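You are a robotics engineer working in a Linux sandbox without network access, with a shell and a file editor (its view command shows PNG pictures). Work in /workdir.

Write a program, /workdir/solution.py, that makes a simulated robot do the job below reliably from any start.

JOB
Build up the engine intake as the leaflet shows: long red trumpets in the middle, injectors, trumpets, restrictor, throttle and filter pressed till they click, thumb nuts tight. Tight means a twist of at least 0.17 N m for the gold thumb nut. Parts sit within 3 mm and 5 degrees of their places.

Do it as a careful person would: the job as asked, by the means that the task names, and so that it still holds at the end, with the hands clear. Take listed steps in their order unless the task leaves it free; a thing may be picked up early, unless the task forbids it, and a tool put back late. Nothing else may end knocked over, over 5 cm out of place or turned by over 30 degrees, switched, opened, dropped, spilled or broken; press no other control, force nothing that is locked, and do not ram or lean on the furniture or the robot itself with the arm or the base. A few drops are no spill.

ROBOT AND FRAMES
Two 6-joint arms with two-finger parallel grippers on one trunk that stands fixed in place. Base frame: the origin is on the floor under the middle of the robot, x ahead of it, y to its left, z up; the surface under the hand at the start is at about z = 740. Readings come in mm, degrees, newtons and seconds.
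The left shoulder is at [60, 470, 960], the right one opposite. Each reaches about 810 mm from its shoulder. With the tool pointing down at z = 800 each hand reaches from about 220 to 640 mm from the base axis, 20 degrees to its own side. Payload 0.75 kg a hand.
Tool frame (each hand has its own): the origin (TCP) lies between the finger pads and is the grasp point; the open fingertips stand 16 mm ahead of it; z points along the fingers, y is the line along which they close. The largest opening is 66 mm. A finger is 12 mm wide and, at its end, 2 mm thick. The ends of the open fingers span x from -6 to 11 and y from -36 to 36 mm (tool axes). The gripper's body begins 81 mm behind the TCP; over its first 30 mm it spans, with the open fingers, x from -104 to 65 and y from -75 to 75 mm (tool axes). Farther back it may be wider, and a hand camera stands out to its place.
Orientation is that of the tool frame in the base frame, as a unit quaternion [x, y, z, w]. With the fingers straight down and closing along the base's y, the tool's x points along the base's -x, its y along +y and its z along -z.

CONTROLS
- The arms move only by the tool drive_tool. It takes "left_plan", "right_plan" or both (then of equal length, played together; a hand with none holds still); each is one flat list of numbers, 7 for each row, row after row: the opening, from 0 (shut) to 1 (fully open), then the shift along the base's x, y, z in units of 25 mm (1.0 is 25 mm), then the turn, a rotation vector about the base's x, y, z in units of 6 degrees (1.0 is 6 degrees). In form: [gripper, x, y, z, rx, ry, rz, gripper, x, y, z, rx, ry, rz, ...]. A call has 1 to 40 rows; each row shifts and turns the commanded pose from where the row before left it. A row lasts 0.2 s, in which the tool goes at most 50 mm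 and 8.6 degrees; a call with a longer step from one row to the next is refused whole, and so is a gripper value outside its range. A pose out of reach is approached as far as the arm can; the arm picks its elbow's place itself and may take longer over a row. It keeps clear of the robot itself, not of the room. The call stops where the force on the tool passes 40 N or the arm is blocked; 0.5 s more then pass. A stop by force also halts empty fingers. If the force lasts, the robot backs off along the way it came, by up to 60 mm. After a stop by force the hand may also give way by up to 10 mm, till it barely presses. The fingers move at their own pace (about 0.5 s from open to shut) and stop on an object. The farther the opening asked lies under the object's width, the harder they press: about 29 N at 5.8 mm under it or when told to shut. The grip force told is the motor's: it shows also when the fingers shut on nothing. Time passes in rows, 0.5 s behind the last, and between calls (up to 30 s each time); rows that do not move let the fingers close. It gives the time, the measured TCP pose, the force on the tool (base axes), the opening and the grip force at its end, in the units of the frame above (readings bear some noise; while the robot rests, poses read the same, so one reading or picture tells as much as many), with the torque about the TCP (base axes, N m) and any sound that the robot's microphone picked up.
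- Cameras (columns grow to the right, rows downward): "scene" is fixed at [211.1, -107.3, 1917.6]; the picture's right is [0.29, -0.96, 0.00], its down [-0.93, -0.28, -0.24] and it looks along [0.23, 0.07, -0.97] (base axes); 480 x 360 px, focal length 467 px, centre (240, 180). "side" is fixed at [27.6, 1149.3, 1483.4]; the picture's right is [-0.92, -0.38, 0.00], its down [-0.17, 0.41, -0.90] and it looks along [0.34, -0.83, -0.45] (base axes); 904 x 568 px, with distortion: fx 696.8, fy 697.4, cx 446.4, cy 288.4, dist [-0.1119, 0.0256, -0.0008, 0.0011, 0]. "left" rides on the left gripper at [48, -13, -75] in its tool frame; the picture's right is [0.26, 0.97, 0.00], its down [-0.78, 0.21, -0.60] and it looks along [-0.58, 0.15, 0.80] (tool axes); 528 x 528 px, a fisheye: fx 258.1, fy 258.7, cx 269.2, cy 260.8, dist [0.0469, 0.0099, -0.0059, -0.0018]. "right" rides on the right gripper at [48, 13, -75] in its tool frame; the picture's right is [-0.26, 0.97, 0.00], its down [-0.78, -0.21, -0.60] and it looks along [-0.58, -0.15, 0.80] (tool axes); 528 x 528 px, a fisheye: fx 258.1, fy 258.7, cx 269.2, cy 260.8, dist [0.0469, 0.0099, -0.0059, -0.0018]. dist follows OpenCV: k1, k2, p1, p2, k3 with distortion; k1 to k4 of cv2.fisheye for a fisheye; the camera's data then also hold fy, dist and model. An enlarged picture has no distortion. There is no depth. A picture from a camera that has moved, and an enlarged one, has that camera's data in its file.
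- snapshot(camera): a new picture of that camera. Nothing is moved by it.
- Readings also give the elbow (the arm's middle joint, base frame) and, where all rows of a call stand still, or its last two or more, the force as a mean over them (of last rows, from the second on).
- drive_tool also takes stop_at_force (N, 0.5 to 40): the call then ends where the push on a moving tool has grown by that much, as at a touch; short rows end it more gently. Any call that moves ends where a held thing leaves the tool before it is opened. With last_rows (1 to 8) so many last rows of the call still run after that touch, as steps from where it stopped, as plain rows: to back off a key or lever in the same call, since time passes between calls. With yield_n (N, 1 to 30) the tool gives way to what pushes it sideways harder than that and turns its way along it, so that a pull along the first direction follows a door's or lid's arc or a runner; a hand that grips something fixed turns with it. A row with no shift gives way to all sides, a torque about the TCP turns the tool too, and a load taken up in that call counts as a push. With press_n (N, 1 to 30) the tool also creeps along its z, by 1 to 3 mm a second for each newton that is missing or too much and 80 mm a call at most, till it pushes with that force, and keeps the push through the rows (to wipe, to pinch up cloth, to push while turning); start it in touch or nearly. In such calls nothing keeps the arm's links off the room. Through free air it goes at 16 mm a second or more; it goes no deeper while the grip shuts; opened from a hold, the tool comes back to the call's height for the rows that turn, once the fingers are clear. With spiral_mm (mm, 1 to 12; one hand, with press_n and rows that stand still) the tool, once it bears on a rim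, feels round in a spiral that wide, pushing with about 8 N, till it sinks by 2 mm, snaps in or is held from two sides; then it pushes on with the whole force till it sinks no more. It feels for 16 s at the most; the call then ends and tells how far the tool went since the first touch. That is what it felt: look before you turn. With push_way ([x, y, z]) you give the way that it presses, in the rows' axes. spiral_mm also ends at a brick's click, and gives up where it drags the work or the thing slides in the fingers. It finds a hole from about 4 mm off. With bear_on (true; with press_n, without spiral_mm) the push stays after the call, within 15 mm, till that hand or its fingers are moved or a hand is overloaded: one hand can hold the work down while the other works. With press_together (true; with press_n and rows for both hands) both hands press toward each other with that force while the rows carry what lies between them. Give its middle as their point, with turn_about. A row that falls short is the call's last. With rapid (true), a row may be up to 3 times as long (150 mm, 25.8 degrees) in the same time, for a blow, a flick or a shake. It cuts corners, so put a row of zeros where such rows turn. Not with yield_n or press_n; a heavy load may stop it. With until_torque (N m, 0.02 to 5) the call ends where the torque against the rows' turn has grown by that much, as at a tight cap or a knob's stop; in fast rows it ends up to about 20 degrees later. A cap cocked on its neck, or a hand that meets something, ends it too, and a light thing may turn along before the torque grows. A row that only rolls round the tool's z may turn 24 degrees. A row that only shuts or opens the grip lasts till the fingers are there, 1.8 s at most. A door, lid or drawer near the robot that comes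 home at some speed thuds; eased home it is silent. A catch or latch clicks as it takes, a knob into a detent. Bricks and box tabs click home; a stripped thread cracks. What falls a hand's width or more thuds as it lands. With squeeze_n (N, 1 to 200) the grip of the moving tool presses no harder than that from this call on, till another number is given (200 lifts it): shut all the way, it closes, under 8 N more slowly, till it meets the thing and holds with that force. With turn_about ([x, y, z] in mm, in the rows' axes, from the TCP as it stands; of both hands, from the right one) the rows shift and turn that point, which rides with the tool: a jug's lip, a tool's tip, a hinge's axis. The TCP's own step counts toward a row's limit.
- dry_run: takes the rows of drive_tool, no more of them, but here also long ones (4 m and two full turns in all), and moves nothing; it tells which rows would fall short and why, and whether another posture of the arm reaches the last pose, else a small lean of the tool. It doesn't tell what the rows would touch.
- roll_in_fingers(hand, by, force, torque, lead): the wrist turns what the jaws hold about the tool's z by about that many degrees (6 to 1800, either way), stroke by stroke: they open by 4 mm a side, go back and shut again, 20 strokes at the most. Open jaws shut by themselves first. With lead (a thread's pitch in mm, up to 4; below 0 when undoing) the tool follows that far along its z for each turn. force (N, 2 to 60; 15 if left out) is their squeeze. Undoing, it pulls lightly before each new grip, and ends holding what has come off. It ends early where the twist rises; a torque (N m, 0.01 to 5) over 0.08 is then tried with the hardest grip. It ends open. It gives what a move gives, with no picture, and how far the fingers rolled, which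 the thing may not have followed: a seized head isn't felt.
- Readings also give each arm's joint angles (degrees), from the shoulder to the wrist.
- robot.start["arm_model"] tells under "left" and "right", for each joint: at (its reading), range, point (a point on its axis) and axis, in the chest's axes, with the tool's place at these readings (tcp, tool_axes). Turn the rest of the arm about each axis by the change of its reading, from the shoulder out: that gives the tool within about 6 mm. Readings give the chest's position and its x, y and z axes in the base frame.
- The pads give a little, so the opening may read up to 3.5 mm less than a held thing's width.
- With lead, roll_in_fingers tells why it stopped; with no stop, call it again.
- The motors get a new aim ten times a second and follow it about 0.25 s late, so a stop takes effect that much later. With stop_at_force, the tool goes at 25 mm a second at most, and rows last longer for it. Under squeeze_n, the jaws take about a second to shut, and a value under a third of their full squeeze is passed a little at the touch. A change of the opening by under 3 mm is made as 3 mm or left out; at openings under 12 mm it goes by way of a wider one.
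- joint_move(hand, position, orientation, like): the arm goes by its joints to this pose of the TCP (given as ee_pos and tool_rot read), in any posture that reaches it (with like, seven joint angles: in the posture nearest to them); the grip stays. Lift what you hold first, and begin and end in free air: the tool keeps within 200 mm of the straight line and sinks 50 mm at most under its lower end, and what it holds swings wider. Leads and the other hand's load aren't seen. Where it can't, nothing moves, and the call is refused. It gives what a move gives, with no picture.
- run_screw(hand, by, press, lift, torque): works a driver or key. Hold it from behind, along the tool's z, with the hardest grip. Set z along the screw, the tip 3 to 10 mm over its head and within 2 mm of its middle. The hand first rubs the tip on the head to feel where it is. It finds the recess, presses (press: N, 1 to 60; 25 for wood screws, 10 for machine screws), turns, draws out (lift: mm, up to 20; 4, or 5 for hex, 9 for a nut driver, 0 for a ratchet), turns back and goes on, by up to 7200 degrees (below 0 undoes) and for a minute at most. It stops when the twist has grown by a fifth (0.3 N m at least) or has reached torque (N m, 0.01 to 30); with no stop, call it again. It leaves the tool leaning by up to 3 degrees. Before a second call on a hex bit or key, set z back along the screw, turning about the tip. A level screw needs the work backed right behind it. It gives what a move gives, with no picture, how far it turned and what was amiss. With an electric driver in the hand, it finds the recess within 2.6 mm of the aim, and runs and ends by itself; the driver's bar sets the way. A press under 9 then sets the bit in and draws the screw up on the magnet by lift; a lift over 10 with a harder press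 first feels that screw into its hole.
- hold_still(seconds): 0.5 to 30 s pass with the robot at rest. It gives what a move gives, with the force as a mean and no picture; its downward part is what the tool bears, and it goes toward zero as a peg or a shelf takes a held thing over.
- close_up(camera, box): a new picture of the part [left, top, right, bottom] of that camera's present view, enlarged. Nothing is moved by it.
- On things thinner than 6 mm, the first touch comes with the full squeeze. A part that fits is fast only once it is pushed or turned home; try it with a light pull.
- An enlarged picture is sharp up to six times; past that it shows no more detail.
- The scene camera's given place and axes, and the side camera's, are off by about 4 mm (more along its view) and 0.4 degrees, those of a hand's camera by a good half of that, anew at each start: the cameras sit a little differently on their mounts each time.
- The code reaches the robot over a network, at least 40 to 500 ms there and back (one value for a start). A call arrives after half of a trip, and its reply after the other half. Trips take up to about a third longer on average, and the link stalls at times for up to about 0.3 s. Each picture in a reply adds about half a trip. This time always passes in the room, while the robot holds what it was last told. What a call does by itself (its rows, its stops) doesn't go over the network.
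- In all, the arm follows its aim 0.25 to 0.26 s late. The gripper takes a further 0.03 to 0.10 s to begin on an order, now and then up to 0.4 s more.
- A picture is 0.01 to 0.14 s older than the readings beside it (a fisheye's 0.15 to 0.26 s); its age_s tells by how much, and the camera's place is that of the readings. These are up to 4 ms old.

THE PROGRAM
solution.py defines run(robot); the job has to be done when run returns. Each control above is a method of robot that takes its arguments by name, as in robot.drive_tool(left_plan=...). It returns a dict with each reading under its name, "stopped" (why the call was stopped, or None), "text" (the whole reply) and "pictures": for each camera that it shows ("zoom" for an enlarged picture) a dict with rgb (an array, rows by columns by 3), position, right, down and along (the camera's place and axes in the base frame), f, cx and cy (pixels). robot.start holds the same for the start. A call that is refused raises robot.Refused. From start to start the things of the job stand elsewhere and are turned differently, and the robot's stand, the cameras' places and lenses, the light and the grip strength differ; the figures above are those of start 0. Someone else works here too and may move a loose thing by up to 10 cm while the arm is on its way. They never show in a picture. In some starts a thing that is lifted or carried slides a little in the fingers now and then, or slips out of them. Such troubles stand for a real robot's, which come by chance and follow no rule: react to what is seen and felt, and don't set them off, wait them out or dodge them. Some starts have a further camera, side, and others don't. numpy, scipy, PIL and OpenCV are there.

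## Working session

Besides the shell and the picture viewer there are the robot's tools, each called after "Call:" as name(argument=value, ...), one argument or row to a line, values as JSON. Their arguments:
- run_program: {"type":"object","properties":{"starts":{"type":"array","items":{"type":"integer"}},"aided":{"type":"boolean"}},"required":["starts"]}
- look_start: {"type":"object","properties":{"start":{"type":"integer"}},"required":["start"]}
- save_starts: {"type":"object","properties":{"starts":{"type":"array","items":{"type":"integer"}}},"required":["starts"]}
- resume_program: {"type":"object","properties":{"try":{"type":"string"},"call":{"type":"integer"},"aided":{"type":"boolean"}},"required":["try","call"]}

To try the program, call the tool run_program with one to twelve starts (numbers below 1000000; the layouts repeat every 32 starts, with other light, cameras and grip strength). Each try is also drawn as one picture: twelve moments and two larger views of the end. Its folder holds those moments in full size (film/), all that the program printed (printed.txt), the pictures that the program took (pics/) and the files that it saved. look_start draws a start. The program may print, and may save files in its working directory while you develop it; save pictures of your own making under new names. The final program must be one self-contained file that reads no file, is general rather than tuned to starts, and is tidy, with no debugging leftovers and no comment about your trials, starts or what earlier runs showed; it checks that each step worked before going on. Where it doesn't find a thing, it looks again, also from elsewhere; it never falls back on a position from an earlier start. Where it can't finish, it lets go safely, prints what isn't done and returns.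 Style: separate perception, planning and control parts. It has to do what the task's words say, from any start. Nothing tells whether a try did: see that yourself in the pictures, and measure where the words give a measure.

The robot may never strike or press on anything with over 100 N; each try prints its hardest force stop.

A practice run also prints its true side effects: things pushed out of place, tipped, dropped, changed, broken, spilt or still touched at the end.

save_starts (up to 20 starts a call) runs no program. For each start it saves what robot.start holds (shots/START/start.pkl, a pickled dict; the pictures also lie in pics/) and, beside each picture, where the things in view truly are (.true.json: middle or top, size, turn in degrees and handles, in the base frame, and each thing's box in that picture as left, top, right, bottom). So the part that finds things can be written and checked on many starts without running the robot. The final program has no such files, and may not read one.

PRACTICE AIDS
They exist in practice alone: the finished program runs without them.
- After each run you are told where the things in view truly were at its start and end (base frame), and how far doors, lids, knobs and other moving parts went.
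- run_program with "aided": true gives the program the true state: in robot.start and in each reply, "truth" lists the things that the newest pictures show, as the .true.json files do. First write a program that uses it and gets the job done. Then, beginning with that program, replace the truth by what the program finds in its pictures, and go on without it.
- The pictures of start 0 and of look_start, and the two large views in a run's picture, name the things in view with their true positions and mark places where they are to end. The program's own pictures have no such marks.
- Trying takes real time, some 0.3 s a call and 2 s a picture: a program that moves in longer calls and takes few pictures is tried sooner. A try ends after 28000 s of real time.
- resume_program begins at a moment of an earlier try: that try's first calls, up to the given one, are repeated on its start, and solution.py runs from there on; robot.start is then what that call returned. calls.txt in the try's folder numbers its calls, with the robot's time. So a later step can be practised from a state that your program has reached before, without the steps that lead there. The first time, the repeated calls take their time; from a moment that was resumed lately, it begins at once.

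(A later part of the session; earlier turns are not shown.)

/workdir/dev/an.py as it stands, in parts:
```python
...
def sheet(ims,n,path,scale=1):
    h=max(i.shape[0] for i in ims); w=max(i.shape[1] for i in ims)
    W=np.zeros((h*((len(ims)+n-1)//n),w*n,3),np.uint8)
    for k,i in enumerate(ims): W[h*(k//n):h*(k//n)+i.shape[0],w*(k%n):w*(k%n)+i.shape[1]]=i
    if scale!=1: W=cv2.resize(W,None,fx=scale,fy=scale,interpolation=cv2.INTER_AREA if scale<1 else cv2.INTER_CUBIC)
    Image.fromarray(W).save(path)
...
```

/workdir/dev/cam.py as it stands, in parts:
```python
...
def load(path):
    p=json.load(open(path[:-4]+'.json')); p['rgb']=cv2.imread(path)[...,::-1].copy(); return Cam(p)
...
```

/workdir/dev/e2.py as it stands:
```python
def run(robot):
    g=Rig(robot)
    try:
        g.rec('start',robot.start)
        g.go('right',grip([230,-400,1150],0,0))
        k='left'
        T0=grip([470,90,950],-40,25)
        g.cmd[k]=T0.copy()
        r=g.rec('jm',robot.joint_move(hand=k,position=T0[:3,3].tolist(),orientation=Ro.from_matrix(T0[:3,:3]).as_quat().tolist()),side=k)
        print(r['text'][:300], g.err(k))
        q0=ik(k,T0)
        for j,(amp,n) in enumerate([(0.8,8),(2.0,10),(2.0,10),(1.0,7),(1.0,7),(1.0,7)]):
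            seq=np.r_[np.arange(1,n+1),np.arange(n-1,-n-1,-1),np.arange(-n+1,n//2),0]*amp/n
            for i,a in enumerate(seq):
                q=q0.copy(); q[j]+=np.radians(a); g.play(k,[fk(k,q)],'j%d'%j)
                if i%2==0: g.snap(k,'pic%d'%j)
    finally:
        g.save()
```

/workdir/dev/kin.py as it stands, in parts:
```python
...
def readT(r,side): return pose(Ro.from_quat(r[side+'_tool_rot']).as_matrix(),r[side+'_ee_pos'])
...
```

```bash
cd /workdir; mkdir -p src; cat > src/a_head.py <<'E'
"""Builds up the engine intake on its jig with two soft arms.

The file has five parts: geometry, the shapes of the things, perception, planning and
control; the job itself comes last. Lengths are in mm and angles in radians unless a name
says otherwise. A pose is a 4 x 4 matrix.
"""
import itertools

import cv2
import numpy as np
from scipy.spatial.transform import Rotation

# ======================================================================================
# Geometry
# ======================================================================================
DEG = np.pi / 180
UP = np.array([0.0, 0.0, 1.0])


def rot_y(a):
    c, s = np.cos(a), np.sin(a)
    return np.array([[c, 0, s], [0, 1, 0], [-s, 0, c]])


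def rot_z(a):
    c, s = np.cos(a), np.sin(a)
    return np.array([[c, -s, 0], [s, c, 0], [0, 0, 1]])


def rot_of(vector):
    return cv2.Rodrigues(np.asarray(vector, float))[0]


def rotvec(R):
    return Rotation.from_matrix(R).as_rotvec()


def pose(R=np.eye(3), p=(0, 0, 0)):
    T = np.eye(4)
    T[:3, :3], T[:3, 3] = R, p
    return T


def upright(x, y, z, yaw=0.0):
    return pose(rot_z(yaw), (x, y, z))


def inv(T):
    return pose(T[:3, :3].T, -T[:3, :3].T @ T[:3, 3])


def apply(T, points):
    return np.asarray(points, float) @ T[:3, :3].T + T[:3, 3]


def shifted(T, by):
    return pose(T[:3, :3], T[:3, 3] + by)


def nudge(twist):
    """The pose of a small shift (first three numbers) and turn (last three)."""
    return pose(rot_of(twist[3:]), twist[:3])


def twist_of(T):
    return np.r_[T[:3, 3], rotvec(T[:3, :3])]


def yaw_of(T):
    return np.arctan2(T[1, 0] - T[0, 1], T[0, 0] + T[1, 1])


def tilt_of(T):
    return np.arccos(np.clip(T[2, 2], -1, 1))


def wrap(angle, period=2 * np.pi):
    return (angle + period / 2) % period - period / 2


def length(v):
    return np.linalg.norm(v, axis=-1)


def spread(shift, turn_deg):
    """Six standard deviations from those of a shift (mm) and of a turn (degrees)."""
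    return np.r_[np.broadcast_to(shift, 3), np.broadcast_to(turn_deg, 3) * DEG]


E
cat > src/b_solids.py <<'E'
# ======================================================================================
# Shapes
# ======================================================================================
def line_samples(a, b, step):
    a, b = np.asarray(a, float), np.asarray(b, float)
    n = max(1, int(length(b - a) / step))
    t = (np.arange(n) + 0.5) / n
    return a + t[:, None] * (b - a), np.tile((b - a) / length(b - a), (n, 1))


def ring_samples(x, y, z, radius, step):
    n = max(12, int(2 * np.pi * radius / step))
    a = np.arange(n) * 2 * np.pi / n
    return (np.c_[x + radius * np.cos(a), y + radius * np.sin(a), np.full(n, z)],
            np.c_[-np.sin(a), np.cos(a), np.zeros(n)])


class Round:
    """A turned solid. Its outer wall and its bore are lists of (radius, height) going up;
    rings are its circular edges that show well."""

    def __init__(self, wall, bore=None, rings=(), at=(0, 0), outline=True):
        self.wall = np.array(wall, float)
        self.bore = None if bore is None else np.array(bore, float)
        self.rings, self.at, self.outline = rings, np.array(at, float), outline
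        reach = self.wall[:, 0].max()
        self.low = np.r_[self.at - reach, self.wall[0, 1]]
        self.high = np.r_[self.at + reach, self.wall[-1, 1]]

    def distance(self, P):
        """Roughly how far points lie outside the solid (negative inside)."""
        r, z = length(P[..., :2] - self.at), P[..., 2]
        side = r - np.interp(z, self.wall[:, 1], self.wall[:, 0])
        if self.bore is not None:
            side = np.maximum(side, np.interp(z, self.bore[:, 1], self.bore[:, 0]) - r)
        return box_distance(side, np.maximum(self.low[2] - z, z - self.high[2]))

    def edges(self, eye, step):
        found = [ring_samples(*self.at, z, r, step) for r, z in self.rings]
        away = eye[:2] - self.at
        for (r0, z0), (r1, z1) in zip(self.wall, self.wall[1:]) if self.outline else ():
            if z1 - z0 < 2:
                continue
            graze = (r0 + (r1 - r0) * (eye[2] - z0) / (z1 - z0)) / max(length(away), 1e-6)
            for sign in (-1, 1) if abs(graze) < 0.95 else ():
                a = np.arctan2(away[1], away[0]) + sign * np.arccos(graze)
                out = np.array([np.cos(a), np.sin(a)])
                found.append(line_samples([*(self.at + r0 * out), z0], [*(self.at + r1 * out), z1], step))
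        return found


class Slab:
    """A prism over a convex outline (counter-clockwise), with round holes (x, y, radius).
    levels are the heights at which the outline shows as an edge."""

    def __init__(self, outline, z0, z1, holes=(), levels=None, sparse=1.0):
        self.outline, self.holes, self.sparse = np.array(outline, float), holes, sparse
        self.levels = (z1,) if levels is None else levels
        along = np.roll(self.outline, -1, 0) - self.outline
        self.normals = np.c_[along[:, 1], -along[:, 0]] / length(along)[:, None]
        self.offsets = (self.normals * self.outline).sum(1)
        self.low, self.high = np.r_[self.outline.min(0), z0], np.r_[self.outline.max(0), z1]

    def distance(self, P):
        side = (P[..., :2] @ self.normals.T - self.offsets).max(-1)
        for x, y, r in self.holes:
            side = np.maximum(side, r - length(P[..., :2] - (x, y)))
        return box_distance(side, np.maximum(self.low[2] - P[..., 2], P[..., 2] - self.high[2]))

    def edges(self, eye, step):
        found = [ring_samples(x, y, self.high[2], r, step) for x, y, r in self.holes]
        for z in self.levels:
            for a, b in zip(self.outline, np.roll(self.outline, -1, 0)):
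                found.append(line_samples([*a, z], [*b, z], step * self.sparse))
        return found


def box_distance(a, b):
    return np.hypot(np.maximum(a, 0), np.maximum(b, 0)) + np.minimum(np.maximum(a, b), 0)


def rectangle(x0, x1, y0, y1):
    return [(x0, y0), (x1, y0), (x1, y1), (x0, y1)]


def clipped(half_x, half_y, cut_x, cut_y):
    """A rectangle about the origin with its corners cut off."""
    half = [(half_x, cut_y - half_y), (half_x, half_y - cut_y), (half_x - cut_x, half_y), (cut_x - half_x, half_y)]
    return half + [(-x, -y) for x, y in half]


def cylinder(radius, z0, z1):
    return [(radius, z0), (radius, z1)]


class Body:
    """Solids at a pose."""

    def __init__(self, solids, T):
        self.solids, self.T = solids, T

    def distance(self, points, within):
        """How far points lie outside the body; `within` for all that lie farther."""
        P = apply(inv(self.T), points)
        least = np.full(P.shape[:-1], float(within))
        for solid in self.solids:
            near = ((P > solid.low - within) & (P < solid.high + within)).all(-1)
            if near.any():
                least[near] = np.minimum(least[near], solid.distance(P[near]))
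        return least


E
cat > src/d_vision.py <<'E'
# ======================================================================================
# Perception: pictures and the fitting of shapes to their edges
# ======================================================================================
class View:
    """A picture with its lens; T is the camera's pose."""

    def __init__(self, picture, T=None):
        self.rgb = picture["rgb"]
        self.size = np.array(self.rgb.shape[1::-1])
        self.focal = np.array([picture["f"], picture.get("fy", picture["f"])])
        self.centre = np.array([picture["cx"], picture["cy"]])
        self.fisheye = np.array(picture["dist"]) if picture.get("model") == "fisheye" else None
        axes = np.c_[picture["right"], picture["down"], picture["along"]]
        self.T = pose(Rotation.from_matrix(axes).as_matrix(), picture["position"]) if T is None else T
        self._slopes, self._fields = None, {}

    def pixels(self, P):
        """Where points in the camera's frame show."""
        if self.fisheye is None:
            return P[..., :2] / np.maximum(P[..., 2:], 1e-3) * self.focal + self.centre
        r = length(P[..., :2]) + 1e-9
        angle = np.minimum(np.arctan2(r, P[..., 2]), 1.4)
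        bent = angle * np.polyval(np.r_[self.fisheye[::-1], 1], angle ** 2)
        return P[..., :2] * (bent / r)[..., None] * self.focal + self.centre

    def project(self, points):
        return self.pixels(apply(inv(self.T), points))

    def contains(self, uv, margin=5):
        inside = ((uv > margin) & (uv < self.size - 1 - margin)).all(-1)
        if self.fisheye is not None:
            inside &= length((uv - self.centre) / self.focal) < 1.11
        return inside

    def slopes(self):
        """The colour gradient: rows x columns x (3 along u, 3 along v)."""
        if self._slopes is None:
            smooth = cv2.GaussianBlur(np.sqrt(self.rgb.astype(np.float32) + 6) * 22, (0, 0), 0.8)
            grey = smooth.mean(2, keepdims=True)
            smooth = grey + 1.6 * (smooth - grey)
            self._slopes = [cv2.Scharr(smooth, cv2.CV_32F, 1 - k, k) / 32 for k in (0, 1)]
        return self._slopes

    def field(self, blur):
        """Edge strength (0 to 1) times exp(2i * the direction of the edge's normal)."""
        if 0 not in self._fields:
            du, dv = self.slopes()
            uu, vv, uv = (du * du).mean(2), (dv * dv).mean(2), (du * dv).mean(2)
            self._fields[0] = np.dstack([uu - vv, 2 * uv]) / (uu + vv + EDGE_CONTRAST ** 2)[..., None]
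        if blur not in self._fields:
            self._fields[blur] = cv2.GaussianBlur(self._fields[0], (0, 0), blur)
        return self._fields[blur].view(np.complex64)[..., 0]


EDGE_CONTRAST = 3.0
SIGHT_STEPS = np.r_[0.8, 1.6, np.arange(2.5, 30, 1.6), np.arange(30, 200, 3.0)]


def unhidden(points, eye, bodies):
    """Which points can be seen from the eye."""
    rays = eye - points
    far = length(rays)
    way = points[:, None] + (rays / far[:, None])[:, None] * np.minimum(SIGHT_STEPS, far[:, None] - 5)[..., None]
    seen = np.ones(len(points), bool)
    for body in bodies:
        if seen.any():
            seen[seen] = body.distance(way[seen], 0.0).min(1) > -0.25
    return seen


class Fit:
    """A shape fitted to a picture. T is its pose, support the share of its edges that lie on
    edges of the picture, and info the inverse covariance of T in the frame of the search."""

    def __init__(self, T, support=0.0, count=0, info=np.zeros((6, 6)), twist=np.zeros(6)):
        self.T, self.support, self.count, self.info, self.twist = T, support, count, info, twist


class EdgeFitter:
    """Finds the pose of solids near a guess. The pose may differ from the guess by a twist in
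    the frame `pivot`, with the standard deviations `sigma`."""

    def __init__(self, view, solids, guess, sigma, pivot=None, hiders=(), riders=(), step=None, keep=None):
        self.view, self.solids, self.guess, self.sigma = view, solids, guess, np.maximum(sigma, 1e-6)
        self.pivot = guess if pivot is None else pivot
        self.hiders, self.riders, self.keep = list(hiders), riders, keep
        self.step = step or 3.5 * length(view.T[:3, 3] - guess[:3, 3]) / view.focal[0]

    def pose_at(self, twist):
        return self.pivot @ nudge(twist) @ inv(self.pivot) @ self.guess

    def sample(self, twist):
        """Picks the edge points that show at this twist; tells whether there are enough."""
        T, eye = self.pose_at(twist), self.view.T[:3, 3]
        found = [e for solid in self.solids for e in solid.edges(apply(inv(T), eye), self.step)]
        points, tangents = (np.vstack(part) for part in zip(*found))
        world = apply(T, points)
        shown = self.view.contains(self.view.project(world))
        if self.keep is not None:
            shown &= self.keep(world)
        carried = [Body(body.solids, T @ inv(self.guess) @ body.T) for body in self.riders]
        shown[shown] = unhidden(world[shown], eye, self.hiders + [Body(self.solids, T)] + carried)
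        self.points, self.tangents = points[shown], tangents[shown]
        return len(self.points) >= 8

    def image(self, twist):
        """The pixels of the edge points, their normals, and the pixels' change per sigma."""
        to_camera = inv(self.view.T)
        local = apply(inv(self.pivot) @ self.guess, self.points)
        at = lambda t, P: self.view.pixels(apply(to_camera @ self.pivot @ nudge(t), P))
        uv = at(twist, local)
        along = at(twist, local + 0.1 * self.tangents @ (inv(self.pivot) @ self.guess)[:3, :3].T) - uv
        normals = np.c_[along[:, 1], -along[:, 0]] / (length(along)[:, None] + 1e-9)
        change = np.stack([(at(twist + 1e-3 * s, local) - uv) * 1e3 for s in np.diag(self.sigma)], -1)
        return uv, normals, change

    def candidates(self, twist, reach, blur, count):
        """The best-scoring twists on a grid; reach is in pixels, or None for the whole prior."""
        uv, normals, change = self.image(twist)
        thin = np.linspace(0, len(uv) - 1, min(len(uv), 260)).astype(int)
        uv, normals, change = uv[thin], normals[thin], change[thin]
        _, gains, ways = np.linalg.svd(change.reshape(-1, 6) / np.sqrt(len(uv)), full_matrices=False)
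        spans = 2.6 * gains if reach is None else np.minimum(2.6 * gains, reach)
        while np.prod(2 * np.floor(spans / (1.4 * blur) + 0.4) + 1) > 16000:
            blur = round(blur * 1.25, 1)
        ticks = [np.arange(-n, n + 1) * 1.4 * blur / g for n, g in zip(np.floor(spans / (1.4 * blur) + 0.4), gains + 1e-9)]
        grid = np.stack(np.meshgrid(*ticks), -1).reshape(-1, 6) @ ways
        grid = grid[length(grid + twist / self.sigma) < max(3.4, length(twist / self.sigma) + 0.1)]
        u, v = (np.clip((uv[:, k] + 0.5 + grid @ change[:, k].T).astype(int), 0, self.view.size[k] - 1) for k in (0, 1))
        turn = ((normals[:, 0] - 1j * normals[:, 1]) ** 2).astype(np.complex64)
        score = (self.view.field(blur)[v, u] @ turn).real / len(uv)
        score *= np.exp(-0.012 * ((grid + twist / self.sigma) ** 2).sum(1))
        best = []
        for _ in range(count):
            k = score.argmax()
            if np.isfinite(score[k]):
                best.append(twist + grid[k] * self.sigma)
                score[length((grid - grid[k]) @ ways.T * gains) < 2.5 * blur] = -np.inf
        return best, blur

    def offsets(self, uv, normals, window):
        """For each point the distance along its normal to the likeliest edge, and its weight."""
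        t = np.arange(-2.5 * window - 1, 2.5 * window + 1.01, 0.5)
        where = (uv[:, None] + t[:, None] * normals[:, None]).astype(np.float32)
        du, dv = (cv2.remap(s, where, None, cv2.INTER_CUBIC) for s in self.view.slopes())
        across = length(du * normals[:, None, :1] + dv * normals[:, None, 1:]) / np.sqrt(3)
        along = length(du * normals[:, None, 1:] - dv * normals[:, None, :1]) / np.sqrt(3)
        middle = across[:, 1:-1]
        peak = (middle >= across[:, :-2]) & (middle > across[:, 2:]) & (middle > 1.8 * along[:, 1:-1])
        strength = peak * middle ** 2 / (middle ** 2 + EDGE_CONTRAST ** 2)
        k = (strength * middle ** 0.3 * np.exp(-0.5 * (t[1:-1] / window) ** 2)).argmax(1)
        rows = np.arange(len(uv))
        a, b, c = (across[rows, k + j] for j in range(3))
        return t[k + 1] + 0.25 * np.clip((a - c) / np.minimum(a - 2 * b + c, -1e-6), -1, 1), strength[rows, k]

    def polish(self, twist, windows):
        for window in windows:
            uv, normals, change = self.image(twist)
            gap, strength = self.offsets(uv, normals, window)
            J = np.einsum("nk,nkj->nj", normals, change)
            now, move = twist / self.sigma, np.zeros(6)
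            for _ in range(3):
                miss = gap - J @ move
                weight = strength / (1 + (miss / (0.6 * window)) ** 2) ** 2
                weight *= min(0.5, 120 / len(uv)) / window ** 2
                info = J.T @ (weight[:, None] * J)
                move = np.linalg.solve(info + np.eye(6), J.T @ (weight * gap) - now)
            twist = twist + move * self.sigma
        support = np.mean(strength * np.exp(-0.5 * (miss / 0.8) ** 2))
        return Fit(self.pose_at(twist), support, len(uv), info / np.outer(self.sigma, self.sigma), twist)

    def run(self, tries=3):
        if not self.sample(np.zeros(6)):
            return Fit(self.guess)
        starts, first_blur = self.candidates(np.zeros(6), None, 1.5, tries)
        fits = []
        for twist in starts:
            blur = first_blur
            if not self.sample(twist):
                continue
            while blur > 1.5:
                (twist,), blur = self.candidates(twist, 1.3 * blur, max(1.5, round(blur / 2, 1)), 1)
            fits.append(self.polish(twist, (2.0, 1.5, 1.0)))
        if not fits:
            return Fit(self.guess)
        best = max(fits, key=lambda f: f.support * np.exp(-0.012 * length(f.twist / self.sigma) ** 2))
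        return self.polish(best.twist, (1.0, 1.0, 0.8)) if self.sample(best.twist) else Fit(self.guess)


E
cat > dev/vis.py <<'E'
import sys,glob,pickle,time
sys.path.insert(0,'/workdir/dev')
from an import sheet,plot,perr,Cam,load,tri
import kin
for f in sorted(glob.glob('/workdir/src/*.py')): exec(compile(open(f).read(),f,'exec'))
np.set_printoptions(precision=2,suppress=True,linewidth=200)
def draw(view,fitter,fit,im=None,s=2,col=(255,0,255)):
    if im is None: im=cv2.resize(view.rgb,None,fx=s,fy=s,interpolation=cv2.INTER_CUBIC)
    if not hasattr(fitter,'points') or len(fitter.points)<1: return im
    uv,n,_=fitter.image(fit.twist); gap,st=fitter.offsets(uv,n,0.8)
    for p,g,w in zip(uv,gap,st):
        cv2.circle(im,tuple(np.round(((p+0.5)*s-0.5)*16).astype(int)),14,(0,255,0) if abs(g)<0.8 and w>0.4 else col,-1,cv2.LINE_AA,4)
    return im
E
cat > dev/t1.py <<'E'
from vis import *
JIG=[Slab(rectangle(-114,50,-150,150),0,6,levels=(),sparse=2),Slab(rectangle(-93,27,-128,128),6,12,sparse=2),
 Slab(clipped(44,147,5,14),46,55,holes=[(0,y,19) for y in (-105,-35,35,105)],sparse=2),
 Slab(rectangle(-113,-100.3,-30,30),5.9,6.1)]
for y in (-105,-35,35,105):
    JIG+=[Round([(11,12),(11,22.5),(10,23.5)],rings=[(11,12),(4.7,22.5)],at=(-78,y),bore=[(4.7,12),(4.7,22.3),(6,23.5)]),Round(cylinder(23,12,46),at=(0,y),bore=cylinder(19,12,46),outline=False)]
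for y in (-70,70):
    JIG+=[Round(cylinder(3,12,88),at=(-78,y)),Round(cylinder(3,55,128),at=(0,y))]
J0=upright(562.3,-34.5,740)
if __name__=='__main__':
    L=pickle.load(open('/workdir/runs/005_start0/log.pkl','rb'))
    ims=[];out=[]
    for d in L:
        if d['tag'] in('cal','hyst'):
            k=d['side']; v=View(d['pictures'][k]); t=time.time(); Tt=kin.readT(d['reading'],k)
            F=EdgeFitter(v,JIG,J0,spread(6,2.5),pivot=Tt,step=2.0); f=F.run(5)
            E=inv(f.T@inv(J0)@Tt)@Tt
            print(k,d['tag'],'%.2f %d %.1fs'%(f.support,f.count,time.time()-t),-f.twist/spread(1,1))
            ims.append(draw(v,F,f,s=1)); out.append((k,d['tag'],d['reading'],d['pictures'][k],J0@inv(f.T)@v.T,f.support))
    pickle.dump(out,open('/workdir/tmp/cal0.pkl','wb'))
    sheet(ims[:3]+ims[30:33],3,'/workdir/tmp/a.png')
E
cd dev; python3 t1.py
```

```text
left cal 0.74 769 0.4s [-0.18  9.74 -1.84  1.22  0.29 -2.76]
left cal 0.81 575 0.3s [-4.34  8.98  4.82  0.03  1.35 -2.82]
left cal 0.71 1033 0.3s [-1.63  7.74  1.31  0.6   0.84 -2.86]
left cal 0.70 1056 0.4s [-3.67  9.96  5.32 -0.14  1.18 -2.47]
left cal 0.73 1033 0.4s [-4.46  6.13  3.12 -0.51  1.29 -2.89]
left cal 0.63 1051 0.4s [-5.87  4.62  3.23 -0.59  1.04 -2.23]
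left cal 0.77 483 0.2s [-8.84  3.77  3.98 -0.66  1.72 -2.6 ]
left cal 0.73 1048 0.4s [-6.96  4.29  3.14 -0.7   1.4  -2.36]
left cal 0.72 1010 0.3s [-0.63  6.34 -0.33  0.61  0.13 -2.36]
left cal 0.76 142 0.1s [-8.3   5.32  6.21 -2.03  1.98 -3.08]
left cal 0.73 947 0.3s [ 1.61  6.7  -0.31  0.64 -0.09 -2.12]
left cal 0.54 782 0.3s [-8.45  4.46  0.01  0.01  1.67 -2.42]
left cal 0.70 1025 0.3s [-1.26  7.42  0.24  0.87  0.51 -2.94]
left cal 0.68 905 0.3s [-7.59  3.76  1.7  -0.79  1.52 -2.57]
left cal 0.74 1020 0.4s [ 0.53  7.49  0.77  0.73  0.18 -2.11]
left cal 0.60 1054 0.4s [-4.01  7.66  3.42 -0.27  0.96 -2.9 ]
left cal 0.67 633 0.3s [-7.98  3.46  0.18  0.04  1.31 -2.27]
left cal 0.69 1054 0.4s [-7.24  5.51  6.56 -1.15  1.3  -2.61]
left cal 0.66 1032 0.4s [-1.6   8.06  1.35  0.55  0.26 -3.12]
left cal 0.84 387 0.2s [-5.76  4.17  5.02 -0.65  1.12 -2.31]
left cal 0.70 1053 0.4s [-3.42  8.14  3.79 -0.12  1.21 -2.71]
left cal 0.71 1011 0.4s [ 0.67  9.23  0.33  0.74 -0.11 -2.78]
left cal 0.68 966 0.3s [ 1.02  9.44  1.86  0.68  0.45 -2.18]
left cal 0.49 1029 0.4s [-4.67  8.55  3.36 -0.15  1.28 -3.14]
left hyst 0.62 1038 0.4s [-3.64  9.27  3.08  0.15  1.15 -2.92]
left hyst 0.61 1039 0.4s [-3.37 10.34  3.89  0.36  0.98 -2.8 ]
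left hyst 0.61 1039 0.4s [-3.45  9.91  3.76  0.22  0.94 -2.85]
left hyst 0.63 1040 0.4s [-4.22  9.26  2.65  0.12  1.39 -3.09]
left hyst 0.61 1039 0.4s [-3.54  9.36  2.74  0.15  1.22 -3.  ]
left hyst 0.60 1039 0.4s [-3.53  9.56  3.5   0.15  1.01 -2.87]
right cal 0.58 1052 0.4s [-2.42 -6.41  2.17 -0.04  1.97  0.94]
right cal 0.63 1021 0.4s [-2.78 -2.63  4.35 -1.3   1.51  0.79]
right cal 0.55 1027 0.4s [-3.14 -5.23  4.79  0.27  1.41  0.79]
right cal 0.74 768 0.3s [-3.93 -5.39  8.29  1.1   1.44  0.83]
right cal 0.54 1052 0.4s [-4.54 -3.41  7.85  1.23  1.44  0.81]
right cal 0.74 578 0.2s [-8.5  -0.21  8.87  1.95 -0.15  1.19]
right cal 0.68 1046 0.4s [ 0.46 -5.21  4.94 -0.02  1.52  0.73]
right cal 0.52 1028 0.4s [-3.4  -1.82  6.54 -0.27  1.74  0.73]
right cal 0.46 1046 0.4s [-6.51 -4.1   2.59  0.93  1.4   0.89]
right cal 0.50 1013 0.4s [-3.87 -2.47  8.1  -0.3   1.53  0.7 ]
right cal 0.64 958 0.4s [-3.56 -2.16  5.66 -1.63  1.23  0.58]
right cal 0.65 1035 0.4s [-3.53 -3.96  9.46  1.02  0.96  0.77]
right cal 0.68 1051 0.4s [-4.84 -6.63  3.87  0.63  1.61  0.83]
right cal 0.72 704 0.3s [-0.33 -5.43  5.94  0.13  1.41  0.62]
right cal 0.57 971 0.4s [-4.52 -4.27  4.79 -0.17  2.11  0.83]
right cal 0.64 1055 0.4s [-4.77 -6.29  6.18  0.92  1.41  0.85]
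right cal 0.59 1055 0.4s [-7.22 -2.92  9.32  2.23 -0.52  1.16]
right cal 0.69 873 0.3s [-8.13 -1.02  7.71  1.9   0.04  1.13]
right cal 0.67 1050 0.4s [-5.08 -6.1   4.21  0.93  1.13  0.82]
right cal 0.75 394 0.2s [-7.52 -1.66  6.58  1.13  0.47  0.93]
right cal 0.65 1054 0.4s [-2.92 -4.54  6.11  0.24  1.85  0.84]
right cal 0.66 1058 0.4s [-4.   -6.88  9.04  1.61  0.81  0.7 ]
right cal 0.48 1047 0.4s [-3.35 -2.33  4.88  1.4   0.49  1.  ]
right cal 0.56 1052 0.4s [ 1.43 -5.82  2.75 -0.78  1.75  0.9 ]
right hyst 0.60 1039 0.4s [-4.23 -5.44  6.77  0.31  1.66  0.67]
right hyst 0.58 1051 0.4s [-4.31 -5.01  6.3   0.36  1.77  0.8 ]
right hyst 0.60 1040 0.4s [-4.47 -5.29  6.83  0.32  1.65  0.67]
right hyst 0.58 1041 0.4s [-4.82 -4.25  5.93  0.48  1.88  0.85]
right hyst 0.59 1042 0.4s [-4.29 -5.37  6.97  0.28  1.61  0.64]
right hyst 0.60 1041 0.4s [-4.19 -5.38  7.4   0.38  1.52  0.61]
```

View /workdir/tmp/a.png

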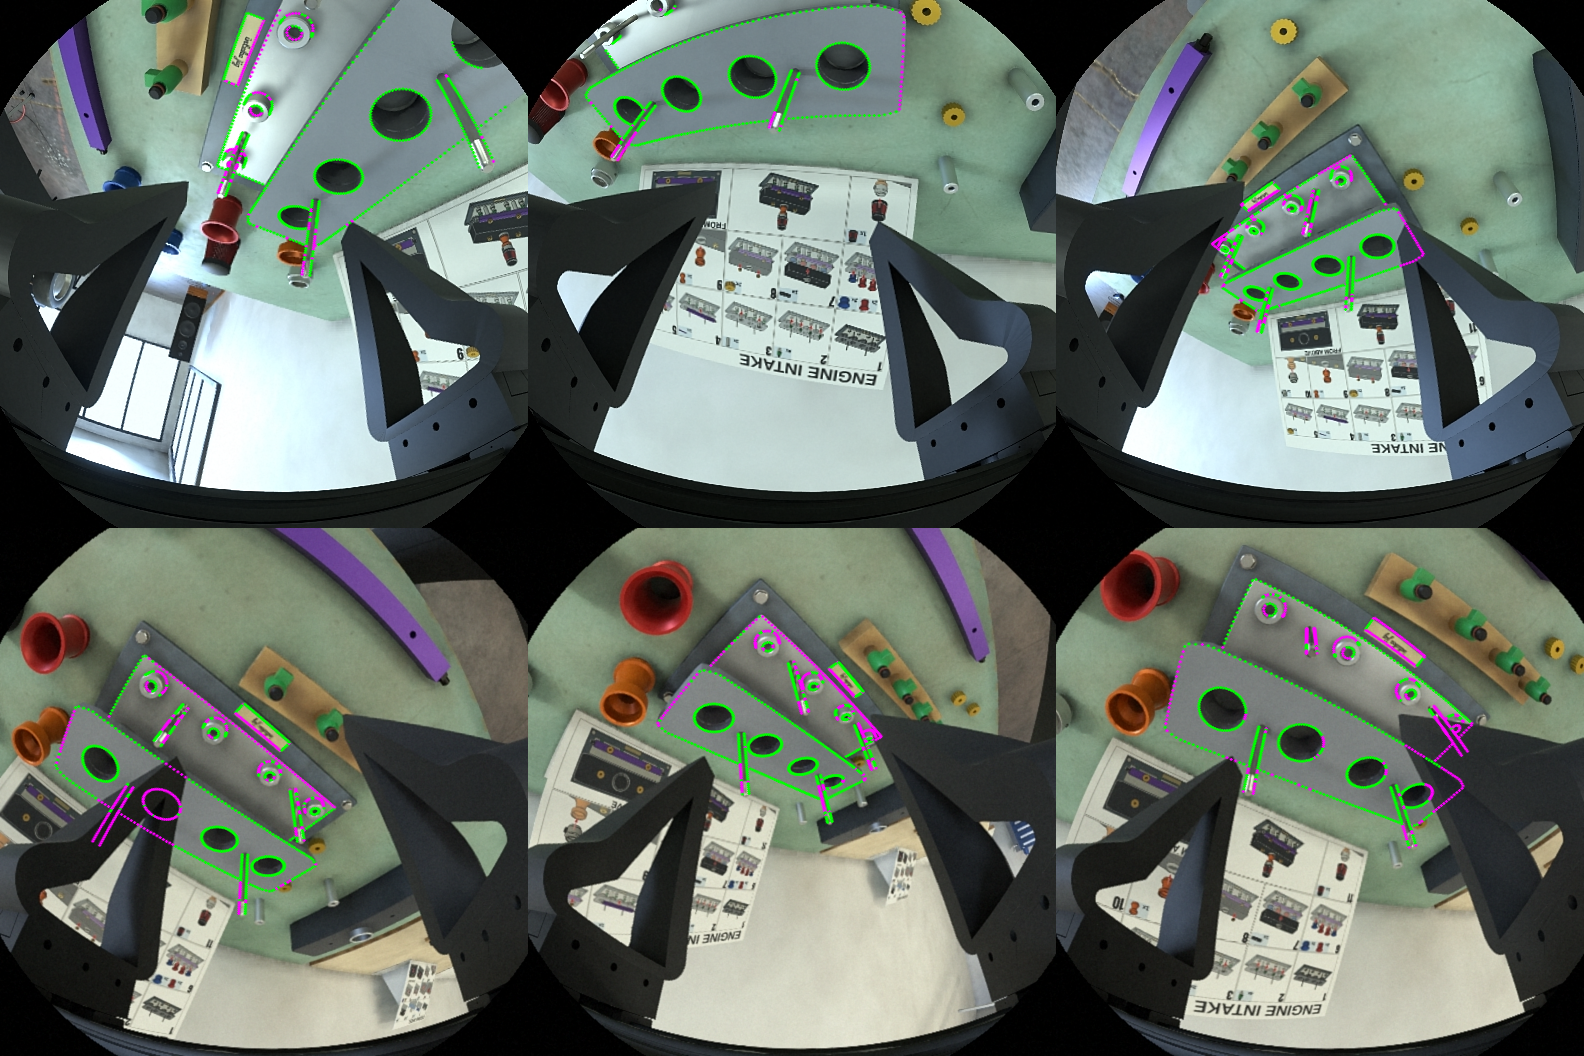

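```bash
cd /workdir
cat > dev/bundle.py <<'E'
from vis import *
def allpts(solids,eye,step):
    f=[e for s in solids for e in s.edges(eye,step)]
    return np.vstack([a for a,b in f]),np.vstack([b for a,b in f])
def bundle(model,P,obs,free,windows=(2,1.5,1,1,0.8,0.7),step=1.013,lens=False,verbose=True,psig=2.0):
    """obs: list of dict(view,T,sigma,hiders); returns refined P; T updated"""
    P=dict(P); n=len(free); P0=dict(P)
    for w in windows:
        m=n+(4 if lens else 0)
        H=np.eye(m)/psig**2; b=np.zeros(m); b[:n]=[(P0[k]-P[k])/psig**2 for k in free]; keep=[]; sup=[]
        S=model(P); Sd=[model({**P,k:P[k]+1e-5}) for k in free]
        for o in obs:
            v,T=o['view'],o['T']; eye=v.T[:3,3]; e=apply(inv(T),eye); st=o.get('step',step); o.setdefault('T0',T.copy())
            X,D=allpts(S,e,st); W=apply(T,X); ok=v.contains(v.project(W)); ok[ok]=unhidden(W[ok],eye,[Body(S,T)]+o.get('hiders',[]))
            if ok.sum()<10: continue
            X,D=X[ok],D[ok]; uv=v.project(apply(T,X)); a=v.project(apply(T,X+.1*D))-uv; nn=np.c_[a[:,1],-a[:,0]]/length(a)[:,None]
            F=EdgeFitter(v,S,T,np.ones(6)); gap,s=F.offsets(uv,nn,w)
            cols=[]
            for Sk in Sd:
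                Xk=allpts(Sk,e,st)[0]
                cols.append(((v.project(apply(T,Xk[ok]))-uv)*nn).sum(1)*1e5 if len(Xk)==len(ok) else np.zeros(len(uv)))
            if lens:
                z=1.0*(v.fisheye is not None); r=(uv-v.centre)/v.focal
                cols+=[z*nn[:,0],z*nn[:,1],z*(r*nn).sum(1),z*(r*nn).sum(1)*(r*r).sum(1)*2.58]
            Jp=np.array(cols).T.reshape(len(uv),m)
            Jt=np.array([((v.project(apply(T@nudge(t*1e-5),X))-uv)*nn).sum(1)*1e5 for t in np.eye(6)]).T
            wt=s/(1+(gap/(0.7*w))**2)**2/w**2*0.3
            pr=np.diag(1/o['sigma']**2); A=Jt.T@(wt[:,None]*Jt)+pr; B=Jt.T@(wt[:,None]*Jp); g=Jt.T@(wt*gap)-pr@twist_of(inv(o['T0'])@T)
            Ai=np.linalg.inv(A); H+=Jp.T@(wt[:,None]*Jp)-B.T@Ai@B; b+=Jp.T@(wt*gap)-B.T@Ai@g; keep.append((o,Ai,B,g))
            sup.append(np.mean(s*np.exp(-.5*(gap/.8)**2))); o['uv'],o['gap'],o['st']=uv,gap,s
        d=np.linalg.solve(H,b)
        for k,x in zip(free,d): P[k]+=x
        for o,Ai,B,g in keep:
            o['T']=o['T']@nudge(Ai@(g-B@d))
            v=o['view']
            if lens and v.fisheye is not None: v.centre=v.centre+d[n:n+2]; v.focal=v.focal+d[n+2]; v.fisheye=v.fisheye+[d[n+3]*0.01,0,0,0]
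        if verbose: print('w',w,'support %.3f'%np.mean(sup))
    sd=np.sqrt(np.diag(np.linalg.inv(H)))
    print(', '.join('%s=%.2f(%.2f)'%(k,P[k],s) for k,s in zip(free,sd)))
    return P
def show(o,s=2,crop=False):
    im=cv2.resize(o['view'].rgb,None,fx=s,fy=s,interpolation=cv2.INTER_CUBIC)
    for p,g,w in zip(o['uv'],o['gap'],o['st']):
        cv2.circle(im,tuple(np.round(((p+0.5)*s-0.5)*16).astype(int)),10,(0,255,0) if abs(g)<0.8 and w>0.4 else (255,0,255),-1,cv2.LINE_AA,4)
    if crop:
        a=np.maximum((o['uv'].min(0)-12)*s,0).astype(int); b=((o['uv'].max(0)+12)*s).astype(int); im=im[a[1]:b[1],a[0]:b[0]]
    return im
E
cat > dev/t2.py <<'E'
from bundle import *
from t1 import J0
P=dict(lx0=-93,lx1=27,ly=128,lz=12,px=44,py=147,cx=5,cy=14,pz=55,br=19,ax0=-113,ax1=-100.3,ay=30,az=6,fx=-78,sr=11,hr=4.7,hz=22.5,r=3,bx0=-114,by=150,bz=5,sz=22.5,hr2=6,hz2=23.5,pz0=46)
def model(p):
    J=[Slab(rectangle(p['bx0'],50,-p['by'],p['by']),0,p['bz'],sparse=2),Slab(rectangle(p['lx0'],p['lx1'],-p['ly'],p['ly']),6,p['lz'],sparse=2),
     Slab(clipped(p['px'],p['py'],p['cx'],p['cy']),p['pz0'],p['pz'],holes=[(0,y,p['br']) for y in (-105,-35,35,105)],sparse=2,levels=(p['pz0'],p['pz'])),
     Slab(rectangle(p['ax0'],p['ax1'],-p['ay'],p['ay']),5,p['az'])]
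    for y in (-105,-35,35,105):
        J+=[Round([(p['sr'],12),(p['sr'],p['sz']),(10,p['hz2'])],rings=[(p['sr'],p['lz']),(p['hr'],p['hz'])],at=(p['fx'],y),bore=[(p['hr'],12),(p['hr'],p['hz']),(6,p['hz2'])]),Round(cylinder(23,12,46),at=(0,y),bore=cylinder(19,12,46),outline=False)]
    for y in (-70,70):
        J+=[Round(cylinder(p['r'],12,72),at=(p['fx'],y)),Round(cylinder(p['r'],55,112),at=(0,y))]
    return J
obs=[]
for k,tag,r,pic,Tc,s in pickle.load(open('/workdir/tmp/cal0.pkl','rb')):
    if tag=='cal': obs.append(dict(view=View(pic,Tc),T=J0.copy(),sigma=spread(5,3)))
L=pickle.load(open('/workdir/runs/005_start0/log.pkl','rb'))
for d in [d for d in L if d['tag']=='zoom'][:4]:
    v=View(d['pictures']['zoom']); v.centre-=0.5; F=EdgeFitter(v,model(P),shifted(J0,[0,0,-3.5]),spread(2,.3)); f=F.run(); print(f.support)
    obs.append(dict(view=v,T=f.T,sigma=spread(5,1),step=0.513))
free=[k for k in P if k not in('hr2','hz2','sz','pz')]
P=bundle(model,P,obs,free,lens=True)
v=obs[0]['view']; print(v.centre,v.focal,v.fisheye)
sheet([show(obs[0],1.7),show(obs[26],1.7)],2,'/workdir/tmp/a.png')
pickle.dump([J0@inv(o['T'])@o['view'].T for o in obs[:48]],open('/workdir/tmp/cal0b.pkl','wb'))
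E
cd dev; time python3 t2.py
```

```text
0.6449082565490782
0.5022136395400536
0.6507698017722248
0.5509837814304275
w 2 support 0.642
w 1.5 support 0.719
w 1 support 0.737
w 1 support 0.743
w 0.8 support 0.744
w 0.7 support 0.743
lx0=-93.83(0.03), lx1=26.02(0.12), ly=127.98(0.04), lz=12.71(0.04), px=44.03(0.02), py=147.98(0.04), cx=5.27(0.08), cy=17.76(0.24), br=18.76(0.01), ax0=-112.82(0.05), ax1=-99.17(0.05), ay=30.15(0.05), az=7.22(0.07), fx=-77.88(0.03), sr=10.70(0.02), hr=5.24(0.02), hz=24.08(0.04), r=2.76(0.01), bx0=-113.81(0.04), by=150.00(0.05), bz=5.77(0.04), pz0=45.74(0.04)
[268.94 260.82] [257.61 258.21] [ 0.05  0.01 -0.01 -0.  ]
real	0m41.722s
user	1m10.228s
sys	0m0.659s
```

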